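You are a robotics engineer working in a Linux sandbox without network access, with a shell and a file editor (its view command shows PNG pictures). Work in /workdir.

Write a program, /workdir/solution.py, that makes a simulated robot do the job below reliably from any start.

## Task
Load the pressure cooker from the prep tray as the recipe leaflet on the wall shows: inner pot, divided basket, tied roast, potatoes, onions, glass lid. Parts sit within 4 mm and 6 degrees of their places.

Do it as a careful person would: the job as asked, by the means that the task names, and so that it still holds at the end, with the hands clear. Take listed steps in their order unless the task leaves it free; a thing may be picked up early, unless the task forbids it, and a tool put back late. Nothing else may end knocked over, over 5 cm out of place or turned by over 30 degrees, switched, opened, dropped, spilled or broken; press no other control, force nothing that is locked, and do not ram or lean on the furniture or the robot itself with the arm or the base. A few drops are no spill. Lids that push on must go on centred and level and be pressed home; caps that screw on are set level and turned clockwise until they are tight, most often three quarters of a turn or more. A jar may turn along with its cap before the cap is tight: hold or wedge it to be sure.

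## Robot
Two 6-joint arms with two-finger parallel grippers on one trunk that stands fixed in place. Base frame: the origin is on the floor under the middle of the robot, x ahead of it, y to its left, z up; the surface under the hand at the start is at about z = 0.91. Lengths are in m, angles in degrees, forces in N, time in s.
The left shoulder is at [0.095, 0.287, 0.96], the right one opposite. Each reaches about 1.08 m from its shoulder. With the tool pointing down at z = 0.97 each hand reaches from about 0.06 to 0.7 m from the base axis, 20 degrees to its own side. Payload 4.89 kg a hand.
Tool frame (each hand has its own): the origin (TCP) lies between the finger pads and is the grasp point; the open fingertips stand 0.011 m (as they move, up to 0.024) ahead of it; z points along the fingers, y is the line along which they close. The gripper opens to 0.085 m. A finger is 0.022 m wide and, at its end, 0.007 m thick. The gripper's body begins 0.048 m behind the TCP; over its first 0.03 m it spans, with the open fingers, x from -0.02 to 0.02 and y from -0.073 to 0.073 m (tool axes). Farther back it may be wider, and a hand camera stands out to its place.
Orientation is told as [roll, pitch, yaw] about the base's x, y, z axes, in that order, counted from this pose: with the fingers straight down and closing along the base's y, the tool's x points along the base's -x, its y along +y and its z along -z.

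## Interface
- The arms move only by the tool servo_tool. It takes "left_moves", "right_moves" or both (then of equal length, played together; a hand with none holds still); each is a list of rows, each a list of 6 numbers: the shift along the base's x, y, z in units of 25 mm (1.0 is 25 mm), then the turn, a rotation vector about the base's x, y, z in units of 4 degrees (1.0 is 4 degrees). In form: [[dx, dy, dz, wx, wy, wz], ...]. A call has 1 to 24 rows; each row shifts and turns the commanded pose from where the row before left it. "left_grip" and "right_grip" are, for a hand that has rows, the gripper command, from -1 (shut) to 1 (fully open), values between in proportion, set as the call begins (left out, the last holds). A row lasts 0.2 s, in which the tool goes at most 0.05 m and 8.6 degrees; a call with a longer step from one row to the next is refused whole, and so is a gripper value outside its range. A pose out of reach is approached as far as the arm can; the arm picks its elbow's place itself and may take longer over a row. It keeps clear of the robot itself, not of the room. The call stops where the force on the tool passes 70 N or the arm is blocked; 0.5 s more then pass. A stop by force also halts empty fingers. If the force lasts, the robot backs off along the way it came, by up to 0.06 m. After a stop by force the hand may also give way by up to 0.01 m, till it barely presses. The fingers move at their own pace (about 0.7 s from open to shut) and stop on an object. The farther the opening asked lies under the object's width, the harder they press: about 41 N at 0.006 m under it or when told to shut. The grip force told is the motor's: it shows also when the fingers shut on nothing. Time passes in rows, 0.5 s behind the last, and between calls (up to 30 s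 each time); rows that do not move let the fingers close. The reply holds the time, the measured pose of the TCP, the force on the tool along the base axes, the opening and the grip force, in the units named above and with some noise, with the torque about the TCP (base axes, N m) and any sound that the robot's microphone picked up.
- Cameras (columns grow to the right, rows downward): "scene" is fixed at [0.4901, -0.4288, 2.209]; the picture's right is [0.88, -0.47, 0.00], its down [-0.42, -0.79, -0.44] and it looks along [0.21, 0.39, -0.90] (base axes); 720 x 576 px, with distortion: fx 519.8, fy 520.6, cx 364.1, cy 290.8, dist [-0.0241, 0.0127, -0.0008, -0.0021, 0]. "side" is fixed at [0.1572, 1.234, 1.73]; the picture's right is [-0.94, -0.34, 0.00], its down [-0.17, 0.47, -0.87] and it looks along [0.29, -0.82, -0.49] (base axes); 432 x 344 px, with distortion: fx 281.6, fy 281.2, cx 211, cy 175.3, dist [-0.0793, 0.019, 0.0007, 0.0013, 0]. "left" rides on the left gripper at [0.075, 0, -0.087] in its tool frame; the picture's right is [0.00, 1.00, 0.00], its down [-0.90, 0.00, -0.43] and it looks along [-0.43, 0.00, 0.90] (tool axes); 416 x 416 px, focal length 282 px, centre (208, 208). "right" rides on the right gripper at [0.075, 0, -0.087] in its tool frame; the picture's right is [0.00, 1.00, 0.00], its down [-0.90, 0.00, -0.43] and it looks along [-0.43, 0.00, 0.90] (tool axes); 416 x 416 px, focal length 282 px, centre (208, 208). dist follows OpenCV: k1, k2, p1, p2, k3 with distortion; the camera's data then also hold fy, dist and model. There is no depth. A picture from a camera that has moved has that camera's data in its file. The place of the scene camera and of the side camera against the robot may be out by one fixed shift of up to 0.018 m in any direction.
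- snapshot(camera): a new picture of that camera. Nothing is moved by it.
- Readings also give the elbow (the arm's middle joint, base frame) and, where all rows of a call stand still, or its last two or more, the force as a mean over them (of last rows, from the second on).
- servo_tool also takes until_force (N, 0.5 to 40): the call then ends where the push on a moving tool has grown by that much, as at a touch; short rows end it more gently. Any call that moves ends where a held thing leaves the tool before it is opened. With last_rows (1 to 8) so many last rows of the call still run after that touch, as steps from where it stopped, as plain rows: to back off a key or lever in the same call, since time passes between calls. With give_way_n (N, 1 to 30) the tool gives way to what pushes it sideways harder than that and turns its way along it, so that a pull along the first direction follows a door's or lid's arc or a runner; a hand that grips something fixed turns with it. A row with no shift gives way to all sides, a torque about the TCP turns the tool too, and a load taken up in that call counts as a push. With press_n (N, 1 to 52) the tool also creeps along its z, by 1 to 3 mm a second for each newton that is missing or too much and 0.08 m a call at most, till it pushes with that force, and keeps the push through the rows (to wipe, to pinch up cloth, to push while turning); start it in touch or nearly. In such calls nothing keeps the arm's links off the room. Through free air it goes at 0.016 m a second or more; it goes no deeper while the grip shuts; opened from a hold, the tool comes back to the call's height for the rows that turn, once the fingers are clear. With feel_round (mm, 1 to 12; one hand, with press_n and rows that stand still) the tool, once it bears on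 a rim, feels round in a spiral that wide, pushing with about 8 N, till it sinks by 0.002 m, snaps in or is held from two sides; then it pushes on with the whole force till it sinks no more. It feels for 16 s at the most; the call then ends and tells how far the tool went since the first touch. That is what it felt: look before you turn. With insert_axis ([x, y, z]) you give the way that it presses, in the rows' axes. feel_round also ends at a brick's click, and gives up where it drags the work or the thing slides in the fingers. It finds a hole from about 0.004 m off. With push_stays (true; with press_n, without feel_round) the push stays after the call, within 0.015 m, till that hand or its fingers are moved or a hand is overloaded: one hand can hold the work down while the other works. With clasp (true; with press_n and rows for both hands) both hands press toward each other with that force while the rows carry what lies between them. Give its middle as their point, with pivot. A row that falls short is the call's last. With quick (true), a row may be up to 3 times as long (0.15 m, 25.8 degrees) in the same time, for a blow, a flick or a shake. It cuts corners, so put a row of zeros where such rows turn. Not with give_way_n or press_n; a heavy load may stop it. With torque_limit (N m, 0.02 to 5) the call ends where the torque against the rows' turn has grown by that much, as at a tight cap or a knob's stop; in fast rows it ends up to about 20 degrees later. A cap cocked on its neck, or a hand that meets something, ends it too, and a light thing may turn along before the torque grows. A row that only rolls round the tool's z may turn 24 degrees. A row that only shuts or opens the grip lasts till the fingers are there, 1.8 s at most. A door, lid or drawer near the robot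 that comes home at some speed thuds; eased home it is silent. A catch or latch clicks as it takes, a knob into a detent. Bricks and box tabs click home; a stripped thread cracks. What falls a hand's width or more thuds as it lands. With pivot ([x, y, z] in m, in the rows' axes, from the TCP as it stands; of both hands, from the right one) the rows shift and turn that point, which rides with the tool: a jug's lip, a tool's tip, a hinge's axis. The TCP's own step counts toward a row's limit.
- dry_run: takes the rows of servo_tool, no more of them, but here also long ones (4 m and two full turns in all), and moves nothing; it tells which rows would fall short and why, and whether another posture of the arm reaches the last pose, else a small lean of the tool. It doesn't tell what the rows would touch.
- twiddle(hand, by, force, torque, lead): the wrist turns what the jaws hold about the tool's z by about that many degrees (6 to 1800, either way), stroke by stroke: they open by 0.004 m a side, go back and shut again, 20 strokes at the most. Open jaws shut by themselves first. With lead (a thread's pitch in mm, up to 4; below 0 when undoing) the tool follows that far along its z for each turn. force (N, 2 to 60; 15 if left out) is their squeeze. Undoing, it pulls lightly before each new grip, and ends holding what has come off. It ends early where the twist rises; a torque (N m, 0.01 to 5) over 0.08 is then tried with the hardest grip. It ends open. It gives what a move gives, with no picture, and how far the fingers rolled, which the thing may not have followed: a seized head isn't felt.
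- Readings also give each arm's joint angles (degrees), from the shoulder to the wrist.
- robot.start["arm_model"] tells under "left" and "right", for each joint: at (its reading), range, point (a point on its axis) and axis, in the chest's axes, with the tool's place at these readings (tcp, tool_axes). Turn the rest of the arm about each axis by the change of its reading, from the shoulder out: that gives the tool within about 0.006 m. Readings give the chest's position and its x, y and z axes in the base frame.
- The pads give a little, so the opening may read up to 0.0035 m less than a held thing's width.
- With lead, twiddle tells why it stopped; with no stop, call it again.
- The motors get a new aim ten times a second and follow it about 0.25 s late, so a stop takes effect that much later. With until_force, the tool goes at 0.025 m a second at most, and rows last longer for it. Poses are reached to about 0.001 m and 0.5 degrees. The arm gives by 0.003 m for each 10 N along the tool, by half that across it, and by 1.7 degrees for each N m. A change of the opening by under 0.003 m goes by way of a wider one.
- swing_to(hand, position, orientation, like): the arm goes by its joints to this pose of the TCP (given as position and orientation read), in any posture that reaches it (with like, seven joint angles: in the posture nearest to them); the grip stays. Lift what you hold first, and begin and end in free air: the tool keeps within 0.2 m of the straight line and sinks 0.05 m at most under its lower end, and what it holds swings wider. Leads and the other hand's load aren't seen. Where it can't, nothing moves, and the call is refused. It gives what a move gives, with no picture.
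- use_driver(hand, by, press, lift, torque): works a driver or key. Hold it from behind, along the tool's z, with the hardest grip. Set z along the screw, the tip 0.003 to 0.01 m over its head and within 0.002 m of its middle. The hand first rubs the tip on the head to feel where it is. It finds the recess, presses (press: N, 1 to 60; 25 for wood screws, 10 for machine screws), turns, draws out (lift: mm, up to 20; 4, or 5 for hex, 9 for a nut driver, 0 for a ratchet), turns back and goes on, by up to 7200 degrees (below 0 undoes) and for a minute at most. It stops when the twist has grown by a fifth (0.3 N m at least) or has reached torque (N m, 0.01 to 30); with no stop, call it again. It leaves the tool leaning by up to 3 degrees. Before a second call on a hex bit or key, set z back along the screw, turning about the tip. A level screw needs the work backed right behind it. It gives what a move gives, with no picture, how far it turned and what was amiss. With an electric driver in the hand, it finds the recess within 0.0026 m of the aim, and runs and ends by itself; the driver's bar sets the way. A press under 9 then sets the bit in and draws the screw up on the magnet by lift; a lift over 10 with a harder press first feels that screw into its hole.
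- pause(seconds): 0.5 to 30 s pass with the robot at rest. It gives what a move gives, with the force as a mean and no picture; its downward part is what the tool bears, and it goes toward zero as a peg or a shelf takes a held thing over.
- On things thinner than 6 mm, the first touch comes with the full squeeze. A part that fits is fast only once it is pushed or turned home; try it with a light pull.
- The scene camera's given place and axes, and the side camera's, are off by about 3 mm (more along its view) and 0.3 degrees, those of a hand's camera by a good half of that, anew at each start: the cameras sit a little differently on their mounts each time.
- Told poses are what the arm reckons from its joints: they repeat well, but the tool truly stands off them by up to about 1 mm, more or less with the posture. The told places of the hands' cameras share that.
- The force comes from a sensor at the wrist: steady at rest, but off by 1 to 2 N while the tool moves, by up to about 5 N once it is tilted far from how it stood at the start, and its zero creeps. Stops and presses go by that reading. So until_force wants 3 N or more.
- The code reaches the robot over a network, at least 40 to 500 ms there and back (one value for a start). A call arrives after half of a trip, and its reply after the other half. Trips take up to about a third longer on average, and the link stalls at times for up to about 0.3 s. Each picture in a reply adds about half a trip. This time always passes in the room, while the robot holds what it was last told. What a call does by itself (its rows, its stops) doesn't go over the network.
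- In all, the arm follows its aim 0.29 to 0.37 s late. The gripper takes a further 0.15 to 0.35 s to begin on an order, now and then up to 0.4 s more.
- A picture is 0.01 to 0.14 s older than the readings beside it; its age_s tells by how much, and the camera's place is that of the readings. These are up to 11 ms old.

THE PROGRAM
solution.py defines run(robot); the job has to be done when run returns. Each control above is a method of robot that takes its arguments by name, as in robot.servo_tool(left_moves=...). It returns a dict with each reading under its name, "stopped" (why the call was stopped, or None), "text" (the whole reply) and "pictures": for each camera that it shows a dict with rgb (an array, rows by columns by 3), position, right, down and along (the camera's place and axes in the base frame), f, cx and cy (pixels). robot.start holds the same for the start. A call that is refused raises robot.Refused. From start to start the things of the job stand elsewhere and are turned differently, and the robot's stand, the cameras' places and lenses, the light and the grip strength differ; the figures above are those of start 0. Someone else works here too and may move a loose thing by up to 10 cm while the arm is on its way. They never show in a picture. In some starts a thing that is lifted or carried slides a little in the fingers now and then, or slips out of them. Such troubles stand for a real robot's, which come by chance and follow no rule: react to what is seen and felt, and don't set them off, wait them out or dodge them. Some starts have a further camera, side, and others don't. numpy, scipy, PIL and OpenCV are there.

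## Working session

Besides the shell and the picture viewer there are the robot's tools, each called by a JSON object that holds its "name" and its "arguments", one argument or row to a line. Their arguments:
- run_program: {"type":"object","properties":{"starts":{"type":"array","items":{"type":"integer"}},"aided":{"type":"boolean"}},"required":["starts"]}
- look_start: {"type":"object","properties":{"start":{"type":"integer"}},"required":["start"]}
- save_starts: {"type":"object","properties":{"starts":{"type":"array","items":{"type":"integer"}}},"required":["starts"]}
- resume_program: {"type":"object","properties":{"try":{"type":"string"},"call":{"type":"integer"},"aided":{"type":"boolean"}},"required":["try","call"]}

Start 0 reads:
time_s: 0.0
left_position: [0.4157, 0.3753, 1.2915]
left_orientation: [0.0, 0.0, 0.0]
left_force: [0.0, 0.0, 0.0]
left_torque: [0.0, 0.0, 0.0]
left_gripper_width: 0.0851
left_grip_force: 0.0
left_joint angles: [-14.8, -16.7, 0.0, 81.5, 64.8, 90.0, -14.9]
left_elbow: [-0.056, 0.382, 1.367]
right_position: [0.5126, -0.2817, 1.2294]
right_orientation: [0.0, 0.0, 0.0]
right_force: [0.0, 0.0, 0.0]
right_torque: [0.0, 0.0, 0.0]
right_gripper_width: 0.0851
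right_grip_force: 0.1
right_joint angles: [0.5, -3.8, 0.0, 80.9, 77.1, 90.0, 0.6]
right_elbow: [0.0317, -0.4128, 1.384]
chest position: [-0.0001, 0.0001, 0.9601]
chest axes: [[1.0, 0.0, 0.0], [0.0, 1.0, 0.0], [0.0, 0.0, 1.0]]
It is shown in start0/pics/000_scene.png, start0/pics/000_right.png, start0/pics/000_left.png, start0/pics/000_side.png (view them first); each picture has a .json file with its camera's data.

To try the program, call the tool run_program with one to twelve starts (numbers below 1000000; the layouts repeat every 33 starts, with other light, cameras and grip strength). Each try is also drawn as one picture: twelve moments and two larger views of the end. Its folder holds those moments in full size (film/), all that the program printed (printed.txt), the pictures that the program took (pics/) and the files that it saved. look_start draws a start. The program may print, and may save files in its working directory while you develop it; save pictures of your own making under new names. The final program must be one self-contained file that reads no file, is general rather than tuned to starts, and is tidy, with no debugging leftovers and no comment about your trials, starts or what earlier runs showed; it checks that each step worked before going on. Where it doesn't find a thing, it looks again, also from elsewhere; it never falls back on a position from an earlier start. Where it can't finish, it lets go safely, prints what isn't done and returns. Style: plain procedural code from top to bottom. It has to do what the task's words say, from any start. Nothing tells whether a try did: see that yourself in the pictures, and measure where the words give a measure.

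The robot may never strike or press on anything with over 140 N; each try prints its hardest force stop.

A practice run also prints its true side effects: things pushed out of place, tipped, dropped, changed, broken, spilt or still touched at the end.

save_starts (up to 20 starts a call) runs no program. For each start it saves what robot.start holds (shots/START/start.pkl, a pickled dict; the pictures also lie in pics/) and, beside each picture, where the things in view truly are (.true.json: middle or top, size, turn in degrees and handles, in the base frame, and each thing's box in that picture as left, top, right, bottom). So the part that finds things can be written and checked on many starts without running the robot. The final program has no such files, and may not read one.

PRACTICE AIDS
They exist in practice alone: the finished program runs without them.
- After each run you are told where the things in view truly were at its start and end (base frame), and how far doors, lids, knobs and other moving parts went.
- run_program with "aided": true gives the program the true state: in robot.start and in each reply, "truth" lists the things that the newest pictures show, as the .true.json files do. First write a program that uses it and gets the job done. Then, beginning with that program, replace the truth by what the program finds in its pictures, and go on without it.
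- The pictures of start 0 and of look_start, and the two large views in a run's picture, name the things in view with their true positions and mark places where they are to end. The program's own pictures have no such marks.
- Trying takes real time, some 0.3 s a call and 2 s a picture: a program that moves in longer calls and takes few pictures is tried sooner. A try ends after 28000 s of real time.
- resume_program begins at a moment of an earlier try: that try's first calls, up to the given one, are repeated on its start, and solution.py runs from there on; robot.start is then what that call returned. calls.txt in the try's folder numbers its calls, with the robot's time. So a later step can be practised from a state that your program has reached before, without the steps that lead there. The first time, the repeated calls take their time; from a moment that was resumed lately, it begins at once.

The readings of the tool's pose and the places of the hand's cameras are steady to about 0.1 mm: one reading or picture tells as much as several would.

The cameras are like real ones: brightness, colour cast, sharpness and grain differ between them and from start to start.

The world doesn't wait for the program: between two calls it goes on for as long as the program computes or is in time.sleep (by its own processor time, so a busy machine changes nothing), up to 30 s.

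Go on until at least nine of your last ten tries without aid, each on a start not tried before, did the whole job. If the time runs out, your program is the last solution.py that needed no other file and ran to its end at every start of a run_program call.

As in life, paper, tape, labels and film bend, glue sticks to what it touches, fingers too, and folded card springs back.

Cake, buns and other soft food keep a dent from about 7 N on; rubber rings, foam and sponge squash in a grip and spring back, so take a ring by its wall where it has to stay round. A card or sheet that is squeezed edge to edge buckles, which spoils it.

```bash
cd /workdir; ls -laR . | head -60; nproc; free -g; python3 -c "import cv2, numpy, scipy; print(cv2.__version__, numpy.__version__, scipy.__version__)"; python3 --version; pip list 2>/dev/null
```

```text
.:
total 16
drwxr-xr-x  4 agent agent 4096 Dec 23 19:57 .
drwxr-xr-x 22 root  root  4096 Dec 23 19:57 ..
drwxr-xr-x  2 agent agent 4096 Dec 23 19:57 pics
drwxr-xr-x  3 agent agent 4096 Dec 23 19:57 start0

./pics:
total 8
drwxr-xr-x 2 agent agent 4096 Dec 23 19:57 .
drwxr-xr-x 4 agent agent 4096 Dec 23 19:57 ..

./start0:
total 12
drwxr-xr-x 3 agent agent 4096 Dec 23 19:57 .
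drwxr-xr-x 4 agent agent 4096 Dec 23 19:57 ..
drwxr-xr-x 2 agent agent 4096 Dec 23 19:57 pics

./start0/pics:
total 1344
drwxr-xr-x 2 agent agent   4096 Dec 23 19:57 .
drwxr-xr-x 3 agent agent   4096 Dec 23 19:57 ..
-rw-r--r-- 1 agent agent    195 Jan  1  1970 000_left.json
-rw-r--r-- 1 agent agent 268687 Jan  1  1970 000_left.png
-rw-r--r-- 1 agent agent    197 Jan  1  1970 000_right.json
-rw-r--r-- 1 agent agent 239498 Jan  1  1970 000_right.png
-rw-r--r-- 1 agent agent    277 Jan  1  1970 000_scene.json
-rw-r--r-- 1 agent agent 618089 Jan  1  1970 000_scene.png
-rw-r--r-- 1 agent agent    273 Jan  1  1970 000_side.json
-rw-r--r-- 1 agent agent 217311 Jan  1  1970 000_side.png
2
               total        used        free      shared  buff/cache   available
Mem:               3           0           3           0           0           3
Swap:              0           0           0
4.12.0 2.3.5 1.16.1
Python 3.13.15
```

View /workdir/start0/pics/000_scene.png

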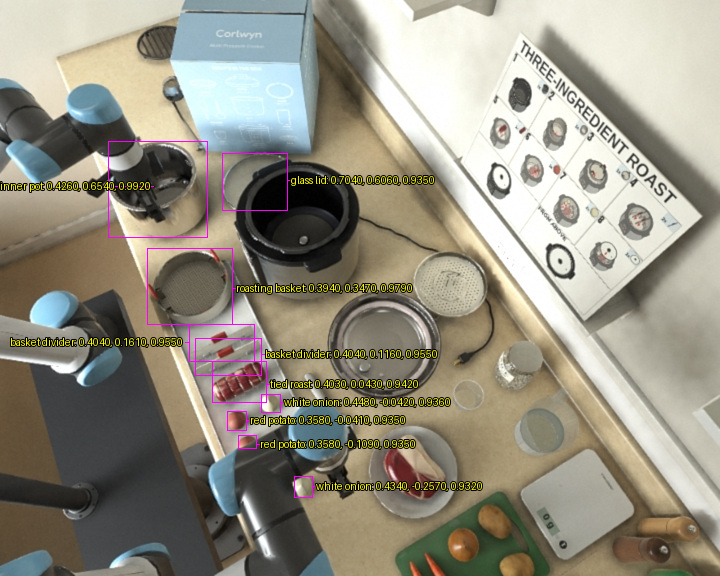

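View /workdir/start0/pics/000_right.png

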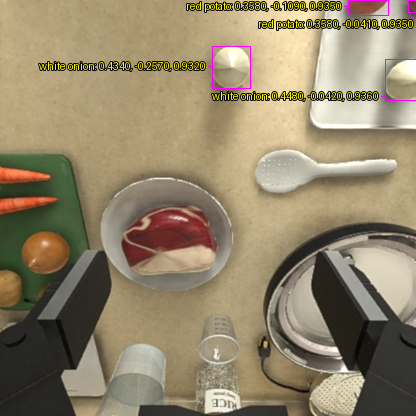

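View /workdir/start0/pics/000_left.png

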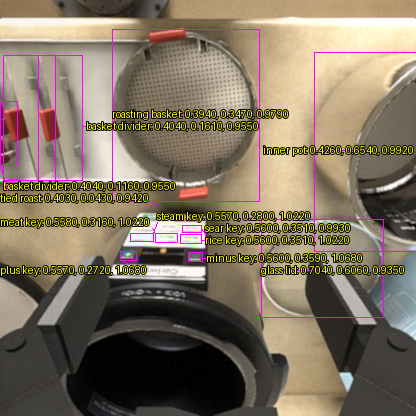

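View /workdir/start0/pics/000_side.png

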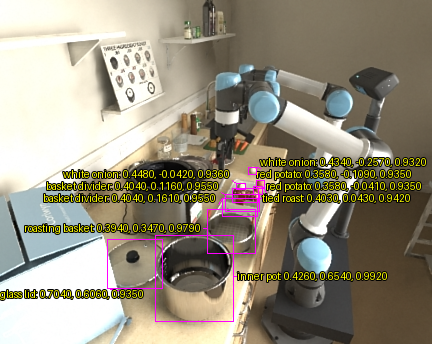

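{"name": "save_starts", "arguments": {
  "starts": [0,1,2,3,4,5,6,7,8,9,10,11,12,13,14,15,16,17,18,19]
}}

```text
shots/0: start.pkl, pics/000_scene.true.json, pics/000_right.true.json, pics/000_left.true.json, pics/000_side.true.json
shots/1: start.pkl, pics/000_scene.true.json, pics/000_right.true.json, pics/000_left.true.json, pics/000_side.true.json
shots/2: start.pkl, pics/000_scene.true.json, pics/000_right.true.json, pics/000_left.true.json, pics/000_side.true.json
shots/3: start.pkl, pics/000_scene.true.json, pics/000_right.true.json, pics/000_left.true.json, pics/000_side.true.json
shots/4: start.pkl, pics/000_scene.true.json, pics/000_right.true.json, pics/000_left.true.json, pics/000_side.true.json
shots/5: start.pkl, pics/000_scene.true.json, pics/000_right.true.json, pics/000_left.true.json, pics/000_side.true.json
shots/6: start.pkl, pics/000_scene.true.json, pics/000_right.true.json, pics/000_left.true.json, pics/000_side.true.json
shots/7: start.pkl, pics/000_scene.true.json, pics/000_right.true.json, pics/000_left.true.json, pics/000_side.true.json
shots/8: start.pkl, pics/000_scene.true.json, pics/000_right.true.json, pics/000_left.true.json, pics/000_side.true.json
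shots/9: start.pkl, pics/000_scene.true.json, pics/000_right.true.json, pics/000_left.true.json, pics/000_side.true.json
shots/10: start.pkl, pics/000_scene.true.json, pics/000_right.true.json, pics/000_left.true.json, pics/000_side.true.json
shots/11: start.pkl, pics/000_scene.true.json, pics/000_right.true.json, pics/000_left.true.json, pics/000_side.true.json
shots/12: start.pkl, pics/000_scene.true.json, pics/000_right.true.json, pics/000_left.true.json, pics/000_side.true.json
shots/13: start.pkl, pics/000_scene.true.json, pics/000_right.true.json, pics/000_left.true.json, pics/000_side.true.json
shots/14: start.pkl, pics/000_scene.true.json, pics/000_right.true.json, pics/000_left.true.json, pics/000_side.true.json
shots/15: start.pkl, pics/000_scene.true.json, pics/000_right.true.json, pics/000_left.true.json, pics/000_side.true.json
shots/16: start.pkl, pics/000_scene.true.json, pics/000_right.true.json, pics/000_left.true.json, pics/000_side.true.json
shots/17: start.pkl, pics/000_scene.true.json, pics/000_right.true.json, pics/000_left.true.json, pics/000_side.true.json
shots/18: start.pkl, pics/000_scene.true.json, pics/000_right.true.json, pics/000_left.true.json, pics/000_side.true.json
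shots/19: start.pkl, pics/000_scene.true.json, pics/000_right.true.json, pics/000_left.true.json, pics/000_side.true.json
```

```bash
cd /workdir; cat start0/pics/*.json; echo; ls -R shots | head -40
```

```text
{"position": [0.3414, 0.3752, 1.3797], "right": [0.0012, 1.0, -0.002], "down": [0.9029, -0.0002, 0.4298], "along": [0.4298, -0.0024, -0.9029], "f": 282.4, "cx": 208.0, "cy": 208.0, "age_s": 0.04}{"position": [0.4379, -0.2819, 1.3166], "right": [0.0011, 1.0, -0.0016], "down": [0.9027, -0.0003, 0.4303], "along": [0.4303, -0.002, -0.9027], "f": 282.4, "cx": 208.0, "cy": 208.0, "age_s": 0.029}{"position": [0.4901, -0.4288, 2.209], "right": [0.8812, -0.4728, 0.0], "down": [-0.4242, -0.7907, -0.4414], "along": [0.2087, 0.389, -0.8973], "f": 519.8, "cx": 364.1, "cy": 290.8, "fy": 520.6, "dist": [-0.0241, 0.0127, -0.0008, -0.0021, 0], "model": "radial", "age_s": 0.106}{"position": [0.1572, 1.234, 1.73], "right": [-0.9413, -0.3376, 0.0], "down": [-0.1669, 0.4655, -0.8692], "along": [0.2934, -0.8181, -0.4945], "f": 281.6, "cx": 211.0, "cy": 175.3, "fy": 281.2, "dist": [-0.0793, 0.019, 0.0007, 0.0013, 0], "model": "radial", "age_s": 0.085}
shots:
0
1
10
11
12
13
14
15
16
17
18
19
2
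3
4
5
6
7
8
9

shots/0:
pics
start.pkl

shots/0/pics:
000_left.json
000_left.png
000_left.true.json
000_right.json
000_right.png
000_right.true.json
000_scene.json
000_scene.png
000_scene.true.json
000_side.json
000_side.png
000_side.true.json
```

{"name": "save_starts", "arguments": {
  "starts": [20,21,22,23,24,25,26,27,28,29,30,31,32]
}}

```text
shots/20: start.pkl, pics/000_scene.true.json, pics/000_right.true.json, pics/000_left.true.json, pics/000_side.true.json
shots/21: start.pkl, pics/000_scene.true.json, pics/000_right.true.json, pics/000_left.true.json, pics/000_side.true.json
shots/22: start.pkl, pics/000_scene.true.json, pics/000_right.true.json, pics/000_left.true.json, pics/000_side.true.json
shots/23: start.pkl, pics/000_scene.true.json, pics/000_right.true.json, pics/000_left.true.json, pics/000_side.true.json
shots/24: start.pkl, pics/000_scene.true.json, pics/000_right.true.json, pics/000_left.true.json, pics/000_side.true.json
shots/25: start.pkl, pics/000_scene.true.json, pics/000_right.true.json, pics/000_left.true.json, pics/000_side.true.json
shots/26: start.pkl, pics/000_scene.true.json, pics/000_right.true.json, pics/000_left.true.json, pics/000_side.true.json
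shots/27: start.pkl, pics/000_scene.true.json, pics/000_right.true.json, pics/000_left.true.json, pics/000_side.true.json
shots/28: start.pkl, pics/000_scene.true.json, pics/000_right.true.json, pics/000_left.true.json, pics/000_side.true.json
shots/29: start.pkl, pics/000_scene.true.json, pics/000_right.true.json, pics/000_left.true.json, pics/000_side.true.json
shots/30: start.pkl, pics/000_scene.true.json, pics/000_right.true.json, pics/000_left.true.json, pics/000_side.true.json
shots/31: start.pkl, pics/000_scene.true.json, pics/000_right.true.json, pics/000_left.true.json, pics/000_side.true.json
shots/32: start.pkl, pics/000_scene.true.json, pics/000_right.true.json, pics/000_left.true.json, pics/000_side.true.json
```

```bash
cd /workdir; for c in scene left right side; do echo == $c; cat shots/0/pics/000_$c.true.json; echo; done; python3 -c "
import pickle
d=pickle.load(open('shots/0/start.pkl','rb'))
for k,v in d.items():
    if k=='pictures':
        for c,p in v.items(): print(c,{a:(b.shape if hasattr(b,'shape') else b) for a,b in p.items()})
    else: print(k,':',v)
"
```

```text
== scene
{"time_s": 0.0, "things": [{"name": "inner pot", "centre": [0.426, 0.654, 0.992], "size": [0.242, 0.242, 0.165], "yaw": -82.0, "tilt": 0, "foot_top_z": [0.91, 1.075], "box": [108, 141, 207, 237]}, {"name": "roasting basket", "centre": [0.394, 0.347, 0.979], "size": [0.196, 0.196, 0.13], "yaw": 97.0, "tilt": 0, "foot_top_z": [0.914, 1.044], "box": [147, 248, 232, 324]}, {"name": "basket divider", "centre": [0.404, 0.161, 0.955], "size": [0.008, 0.169, 0.082], "yaw": -90.0, "tilt": 0, "foot_top_z": [0.914, 0.996], "box": [189, 324, 254, 361]}, {"name": "basket divider", "centre": [0.404, 0.116, 0.955], "size": [0.008, 0.169, 0.082], "yaw": -90.0, "tilt": 0, "foot_top_z": [0.914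, 0.996], "box": [195, 338, 261, 375]}, {"name": "tied roast", "centre": [0.403, 0.043, 0.942], "size": [0.135, 0.059, 0.056], "yaw": 2.0, "tilt": 0, "foot_top_z": [0.914, 0.97], "box": [212, 361, 266, 402]}, {"name": "red potato", "centre": [0.358, -0.041, 0.935], "size": [0.046, 0.046, 0.042], "yaw": -90.0, "tilt": 0, "foot_top_z": [0.914, 0.956], "box": [227, 411, 246, 430]}, {"name": "white onion", "centre": [0.448, -0.042, 0.936], "size": [0.046, 0.046, 0.045], "yaw": -90.0, "tilt": 0, "foot_top_z": [0.914, 0.959], "box": [261, 394, 280, 412]}, {"name": "red potato", "centre": [0.358, -0.109, 0.935], "size": [0.046, 0.046, 0.042], "yaw": -40.0, "tilt": 0, "foot_top_z": [0.914, 0.956], "box": [238, 435, 256, 448]}, {"name": "white onion", "centre": [0.434, -0.257, 0.932], "size": [0.046, 0.046, 0.045], "yaw": -104.0, "tilt": 0, "foot_top_z": [0.91, 0.955], "box": [294, 476, 312, 497]}, {"name": "glass lid", "centre": [0.704, 0.606, 0.935], "size": [0.244, 0.244, 0.049], "yaw": -90.0, "tilt": 0, "foot_top_z": [0.91, 0.959], "handles": [[0.704, 0.606, 0.954]], "box": [222, 153, 287, 210]}, {"name": "minus key", "centre": [0.56, 0.359, 1.068], "handles": [[0.558, 0.36, 1.068]], "moves": "slides", "axis": [1.0, -0.03, 0.0], "now": -0.0, "shut_open": [0.0, 0.002]}, {"name": "plus key", "centre": [0.557, 0.272, 1.068], "handles": [[0.555, 0.272, 1.068]], "moves": "slides", "axis": [1.0, -0.03, 0.0], "now": -0.0, "shut_open": [0.0, 0.002]}, {"name": "rice key", "centre": [0.56, 0.351, 1.022], "handles": [[0.558, 0.352, 1.022]], "moves": "slides", "axis": [1.0, -0.03, 0.0], "now": -0.0, "shut_open": [0.0, 0.002]}, {"name": "meat key", "centre": [0.558, 0.316, 1.022], "handles": [[0.556, 0.316, 1.022]], "moves": "slides", "axis": [1.0, -0.03, 0.0], "now": -0.0, "shut_open": [0.0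, 0.002]}, {"name": "steam key", "centre": [0.557, 0.28, 1.022], "handles": [[0.555, 0.28, 1.022]], "moves": "slides", "axis": [1.0, -0.03, 0.0], "now": -0.0, "shut_open": [0.0, 0.002]}, {"name": "sear key", "centre": [0.56, 0.351, 0.993], "handles": [[0.558, 0.352, 0.993]], "moves": "slides", "axis": [1.0, -0.03, 0.0], "now": -0.0, "shut_open": [0.0, 0.002]}]}
== left
{"time_s": 0.0, "things": [{"name": "inner pot", "centre": [0.426, 0.654, 0.992], "size": [0.242, 0.242, 0.165], "yaw": -82.0, "tilt": 0, "foot_top_z": [0.91, 1.075], "box": [314, 52, 416, 251]}, {"name": "roasting basket", "centre": [0.394, 0.347, 0.979], "size": [0.196, 0.196, 0.13], "yaw": 97.0, "tilt": 0, "foot_top_z": [0.914, 1.044], "box": [112, 29, 259, 201]}, {"name": "basket divider", "centre": [0.404, 0.161, 0.955], "size": [0.008, 0.169, 0.082], "yaw": -90.0, "tilt": 0, "foot_top_z": [0.914, 0.996], "box": [38, 55, 82, 180]}, {"name": "basket divider", "centre": [0.404, 0.116, 0.955], "size": [0.008, 0.169, 0.082], "yaw": -90.0, "tilt": 0, "foot_top_z": [0.914, 0.996], "box": [3, 55, 55, 180]}, {"name": "tied roast", "centre": [0.403, 0.043, 0.942], "size": [0.135, 0.059, 0.056], "yaw": 2.0, "tilt": 0, "foot_top_z": [0.914, 0.97], "box": [0, 101, 17, 165]}, {"name": "red potato", "centre": [0.358, -0.041, 0.935], "size": [0.046, 0.046, 0.042], "yaw": -90.0, "tilt": 0, "foot_top_z": [0.914, 0.956]}, {"name": "white onion", "centre": [0.448, -0.042, 0.936], "size": [0.046, 0.046, 0.045], "yaw": -90.0, "tilt": 0, "foot_top_z": [0.914, 0.959]}, {"name": "red potato", "centre": [0.358, -0.109, 0.935], "size": [0.046, 0.046, 0.042], "yaw": -40.0, "tilt": 0, "foot_top_z": [0.914, 0.956]}, {"name": "white onion", "centre": [0.434, -0.257, 0.932], "size": [0.046, 0.046, 0.045], "yaw": -104.0, "tilt": 0,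 "foot_top_z": [0.91, 0.955]}, {"name": "glass lid", "centre": [0.704, 0.606, 0.935], "size": [0.244, 0.244, 0.049], "yaw": -90.0, "tilt": 0, "foot_top_z": [0.91, 0.959], "handles": [[0.704, 0.606, 0.954]], "box": [261, 219, 383, 317]}, {"name": "minus key", "centre": [0.56, 0.359, 1.068], "handles": [[0.558, 0.36, 1.068]], "moves": "slides", "axis": [1.0, -0.03, 0.0], "now": -0.0, "shut_open": [0.0, 0.002], "box": [188, 252, 202, 261]}, {"name": "plus key", "centre": [0.557, 0.272, 1.068], "handles": [[0.555, 0.272, 1.068]], "moves": "slides", "axis": [1.0, -0.03, 0.0], "now": -0.0, "shut_open": [0.0, 0.002], "box": [120, 251, 136, 260]}, {"name": "rice key", "centre": [0.56, 0.351, 1.022], "handles": [[0.558, 0.352, 1.022]], "moves": "slides", "axis": [1.0, -0.03, 0.0], "now": -0.0, "shut_open": [0.0, 0.002], "box": [180, 234, 201, 243]}, {"name": "meat key", "centre": [0.558, 0.316, 1.022], "handles": [[0.556, 0.316, 1.022]], "moves": "slides", "axis": [1.0, -0.03, 0.0], "now": -0.0, "shut_open": [0.0, 0.002], "box": [155, 233, 177, 242]}, {"name": "steam key", "centre": [0.557, 0.28, 1.022], "handles": [[0.555, 0.28, 1.022]], "moves": "slides", "axis": [1.0, -0.03, 0.0], "now": -0.0, "shut_open": [0.0, 0.002], "box": [130, 233, 153, 241]}, {"name": "sear key", "centre": [0.56, 0.351, 0.993], "handles": [[0.558, 0.352, 0.993]], "moves": "slides", "axis": [1.0, -0.03, 0.0], "now": -0.0, "shut_open": [0.0, 0.002], "box": [182, 225, 201, 232]}]}
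== right
{"time_s": 0.0, "things": [{"name": "inner pot", "centre": [0.426, 0.654, 0.992], "size": [0.242, 0.242, 0.165], "yaw": -82.0, "tilt": 0, "foot_top_z": [0.91, 1.075]}, {"name": "roasting basket", "centre": [0.394, 0.347, 0.979], "size": [0.196, 0.196, 0.13], "yaw": 97.0, "tilt": 0, "foot_top_z": [0.914, 1.044]}, {"name": "basket divider", "centre": [0.404, 0.161, 0.955], "size": [0.008, 0.169, 0.082], "yaw": -90.0, "tilt": 0, "foot_top_z": [0.914, 0.996]}, {"name": "basket divider", "centre": [0.404, 0.116, 0.955], "size": [0.008, 0.169, 0.082], "yaw": -90.0, "tilt": 0, "foot_top_z": [0.914, 0.996]}, {"name": "tied roast", "centre": [0.403, 0.043, 0.942], "size": [0.135, 0.059, 0.056], "yaw": 2.0, "tilt": 0, "foot_top_z": [0.914, 0.97]}, {"name": "red potato", "centre": [0.358, -0.041, 0.935], "size": [0.046, 0.046, 0.042], "yaw": -90.0, "tilt": 0, "foot_top_z": [0.914, 0.956], "box": [408, 0, 416, 12]}, {"name": "white onion", "centre": [0.448, -0.042, 0.936], "size": [0.046, 0.046, 0.045], "yaw": -90.0, "tilt": 0, "foot_top_z": [0.914, 0.959], "box": [385, 59, 416, 100]}, {"name": "red potato", "centre": [0.358, -0.109, 0.935], "size": [0.046, 0.046, 0.042], "yaw": -40.0, "tilt": 0, "foot_top_z": [0.914, 0.956], "box": [348, 0, 388, 15]}, {"name": "white onion", "centre": [0.434, -0.257, 0.932], "size": [0.046, 0.046, 0.045], "yaw": -104.0, "tilt": 0, "foot_top_z": [0.91, 0.955], "box": [212, 46, 250, 88]}, {"name": "glass lid", "centre": [0.704, 0.606, 0.935], "size": [0.244, 0.244, 0.049], "yaw": -90.0, "tilt": 0, "foot_top_z": [0.91, 0.959], "handles": [[0.704, 0.606, 0.954]]}, {"name": "minus key", "centre": [0.56, 0.359, 1.068], "handles": [[0.558, 0.36, 1.068]], "moves": "slides", "axis": [1.0, -0.03, 0.0], "now": -0.0, "shut_open": [0.0, 0.002]}, {"name":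 "plus key", "centre": [0.557, 0.272, 1.068], "handles": [[0.555, 0.272, 1.068]], "moves": "slides", "axis": [1.0, -0.03, 0.0], "now": -0.0, "shut_open": [0.0, 0.002]}, {"name": "rice key", "centre": [0.56, 0.351, 1.022], "handles": [[0.558, 0.352, 1.022]], "moves": "slides", "axis": [1.0, -0.03, 0.0], "now": -0.0, "shut_open": [0.0, 0.002]}, {"name": "meat key", "centre": [0.558, 0.316, 1.022], "handles": [[0.556, 0.316, 1.022]], "moves": "slides", "axis": [1.0, -0.03, 0.0], "now": -0.0, "shut_open": [0.0, 0.002]}, {"name": "steam key", "centre": [0.557, 0.28, 1.022], "handles": [[0.555, 0.28, 1.022]], "moves": "slides", "axis": [1.0, -0.03, 0.0], "now": -0.0, "shut_open": [0.0, 0.002]}, {"name": "sear key", "centre": [0.56, 0.351, 0.993], "handles": [[0.558, 0.352, 0.993]], "moves": "slides", "axis": [1.0, -0.03, 0.0], "now": -0.0, "shut_open": [0.0, 0.002]}]}
== side
{"time_s": 0.0, "things": [{"name": "inner pot", "centre": [0.426, 0.654, 0.992], "size": [0.242, 0.242, 0.165], "yaw": -82.0, "tilt": 0, "foot_top_z": [0.91, 1.075], "box": [155, 235, 233, 321]}, {"name": "roasting basket", "centre": [0.394, 0.347, 0.979], "size": [0.196, 0.196, 0.13], "yaw": 97.0, "tilt": 0, "foot_top_z": [0.914, 1.044], "box": [207, 209, 255, 253]}, {"name": "basket divider", "centre": [0.404, 0.161, 0.955], "size": [0.008, 0.169, 0.082], "yaw": -90.0, "tilt": 0, "foot_top_z": [0.914, 0.996], "box": [222, 198, 257, 216]}, {"name": "basket divider", "centre": [0.404, 0.116, 0.955], "size": [0.008, 0.169, 0.082], "yaw": -90.0, "tilt": 0, "foot_top_z": [0.914, 0.996], "box": [225, 194, 259, 211]}, {"name": "tied roast", "centre": [0.403, 0.043, 0.942], "size": [0.135, 0.059, 0.056], "yaw": 2.0, "tilt": 0, "foot_top_z": [0.914, 0.97], "box": [232, 188, 258, 202]}, {"name": "red potato", "centre":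 [0.358, -0.041, 0.935], "size": [0.046, 0.046, 0.042], "yaw": -90.0, "tilt": 0, "foot_top_z": [0.914, 0.956], "box": [253, 186, 262, 194]}, {"name": "white onion", "centre": [0.448, -0.042, 0.936], "size": [0.046, 0.046, 0.045], "yaw": -90.0, "tilt": 0, "foot_top_z": [0.914, 0.959], "box": [236, 183, 245, 189]}, {"name": "red potato", "centre": [0.358, -0.109, 0.935], "size": [0.046, 0.046, 0.042], "yaw": -40.0, "tilt": 0, "foot_top_z": [0.914, 0.956], "box": [256, 180, 264, 188]}, {"name": "white onion", "centre": [0.434, -0.257, 0.932], "size": [0.046, 0.046, 0.045], "yaw": -104.0, "tilt": 0, "foot_top_z": [0.91, 0.955], "box": [248, 167, 256, 174]}, {"name": "glass lid", "centre": [0.704, 0.606, 0.935], "size": [0.244, 0.244, 0.049], "yaw": -90.0, "tilt": 0, "foot_top_z": [0.91, 0.959], "handles": [[0.704, 0.606, 0.954]], "box": [107, 239, 162, 288]}, {"name": "minus key", "centre": [0.56, 0.359, 1.068], "handles": [[0.558, 0.36, 1.068]], "moves": "slides", "axis": [1.0, -0.03, 0.0], "now": -0.0, "shut_open": [0.0, 0.002]}, {"name": "plus key", "centre": [0.557, 0.272, 1.068], "handles": [[0.555, 0.272, 1.068]], "moves": "slides", "axis": [1.0, -0.03, 0.0], "now": -0.0, "shut_open": [0.0, 0.002]}, {"name": "rice key", "centre": [0.56, 0.351, 1.022], "handles": [[0.558, 0.352, 1.022]], "moves": "slides", "axis": [1.0, -0.03, 0.0], "now": -0.0, "shut_open": [0.0, 0.002]}, {"name": "meat key", "centre": [0.558, 0.316, 1.022], "handles": [[0.556, 0.316, 1.022]], "moves": "slides", "axis": [1.0, -0.03, 0.0], "now": -0.0, "shut_open": [0.0, 0.002]}, {"name": "steam key", "centre": [0.557, 0.28, 1.022], "handles": [[0.555, 0.28, 1.022]], "moves": "slides", "axis": [1.0, -0.03, 0.0], "now": -0.0, "shut_open": [0.0, 0.002]}, {"name": "sear key", "centre": [0.56, 0.351, 0.993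], "handles": [[0.558, 0.352, 0.993]], "moves": "slides", "axis": [1.0, -0.03, 0.0], "now": -0.0, "shut_open": [0.0, 0.002]}]}
stopped : None
text : time_s: 0.0
left_position: [0.4157, 0.3753, 1.2915]
left_orientation: [0.0, 0.0, 0.0]
left_force: [0.0, 0.0, 0.0]
left_torque: [0.0, 0.0, 0.0]
left_gripper_width: 0.0851
left_grip_force: 0.0
left_joint angles: [-14.8, -16.7, 0.0, 81.5, 64.8, 90.0, -14.9]
left_elbow: [-0.056, 0.382, 1.367]
right_position: [0.5126, -0.2817, 1.2294]
right_orientation: [0.0, 0.0, 0.0]
right_force: [0.0, 0.0, 0.0]
right_torque: [0.0, 0.0, 0.0]
right_gripper_width: 0.0851
right_grip_force: 0.1
right_joint angles: [0.5, -3.8, 0.0, 80.9, 77.1, 90.0, 0.6]
right_elbow: [0.0317, -0.4128, 1.384]
chest position: [-0.0001, 0.0001, 0.9601]
chest axes: [[1.0, 0.0, 0.0], [0.0, 1.0, 0.0], [0.0, 0.0, 1.0]]
time_s : 0.0
left_position : [0.4157, 0.3753, 1.2915]
left_orientation : [0.0, 0.0, 0.0]
left_force : [0.0, 0.0, 0.0]
left_torque : [0.0, 0.0, 0.0]
left_gripper_width : 0.0851
left_grip_force : 0.0
left_joint angles : [-14.8, -16.7, 0.0, 81.5, 64.8, 90.0, -14.9]
left_elbow : [-0.056, 0.382, 1.367]
right_position : [0.5126, -0.2817, 1.2294]
right_orientation : [0.0, 0.0, 0.0]
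right_force : [0.0, 0.0, 0.0]
right_torque : [0.0, 0.0, 0.0]
right_gripper_width : 0.0851
right_grip_force : 0.1
right_joint angles : [0.5, -3.8, 0.0, 80.9, 77.1, 90.0, 0.6]
right_elbow : [0.0317, -0.4128, 1.384]
chest position : [-0.0001, 0.0001, 0.9601]
chest axes : [[1.0, 0.0, 0.0], [0.0, 1.0, 0.0], [0.0, 0.0, 1.0]]
scene {'position': (3,), 'right': (3,), 'down': (3,), 'along': (3,), 'f': 519.8, 'cx': 364.1, 'cy': 290.8, 'fy': 520.6, 'dist': (5,), 'model': 'radial', 'age_s': 0.106, 'rgb': (576, 720, 3)}
right {'position': (3,), 'right': (3,), 'down': (3,), 'along': (3,), 'f': 282.4, 'cx': 208.0, 'cy': 208.0, 'age_s': 0.029, 'rgb': (416, 416, 3)}
left {'position': (3,), 'right': (3,), 'down': (3,), 'along': (3,), 'f': 282.4, 'cx': 208.0, 'cy': 208.0, 'age_s': 0.04, 'rgb': (416, 416, 3)}
side {'position': (3,), 'right': (3,), 'down': (3,), 'along': (3,), 'f': 281.6, 'cx': 211.0, 'cy': 175.3, 'fy': 281.2, 'dist': (5,), 'model': 'radial', 'age_s': 0.085, 'rgb': (344, 432, 3)}
arm_model : {'left': {'at': [-14.83, -16.7, 0.0, 81.53, 64.81, 89.97, -14.86], 'range': [[-170.0, 170.0], [-95.0, 112.0], [0.0, 0.0], [2.0, 164.0], [-66.0, 273.0], [-170.0, 170.0], [-175.0, 175.0]], 'point': [[0.06, 0.42, 0.0], [0.0953, 0.2866, 0.0], [0.0953, 0.2866, 0.0], [-0.0562, 0.382, 0.4071], [0.2867, 0.4728, 0.5738], [0.3192, 0.35, 0.5738], [0.4159, 0.3756, 0.4737]], 'axis': [[0.0, 0.0, -1.0], [-0.256, 0.9667, 0.0], [0.0, 0.0, 0.0], [-0.256, 0.9667, 0.0], [0.256, -0.9667, 0.0], [0.9667, 0.256, -0.0005], [0.0003, 0.0006, 1.0]], 'slides': [False, False, False, False, False, False, False], 'tcp': [0.4158, 0.3755, 0.3317], 'tool_axes': [[-1.0, 0.0005, 0.0003], [0.0005, 1.0, -0.0006], [-0.0003, -0.0006, -1.0]]}, 'right': {'at': [0.54, -3.81, 0.0, 80.93, 77.15, 90.0, 0.57], 'range': [[-170.0, 170.0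], [-95.0, 112.0], [0.0, 0.0], [2.0, 164.0], [-66.0, 273.0], [-170.0, 170.0], [-175.0, 175.0]], 'point': [[0.06, -0.42, 0.0], [0.0587, -0.282, 0.0], [0.0587, -0.282, 0.0], [0.0317, -0.4133, 0.4241], [0.4138, -0.4097, 0.5114], [0.4126, -0.2827, 0.5114], [0.5127, -0.2817, 0.4115]], 'axis': [[0.0, 0.0, 1.0], [-0.0095, 1.0, 0.0], [0.0, 0.0, 0.0], [-0.0095, 1.0, 0.0], [0.0095, -1.0, 0.0], [-1.0, -0.0095, -0.0004], [0.0004, 0.0, -1.0]], 'slides': [False, False, False, False, False, False, False], 'tcp': [0.5127, -0.2817, 0.2694], 'tool_axes': [[-1.0, 0.0006, -0.0004], [0.0006, 1.0, 0.0], [0.0004, 0.0, -1.0]]}}
```

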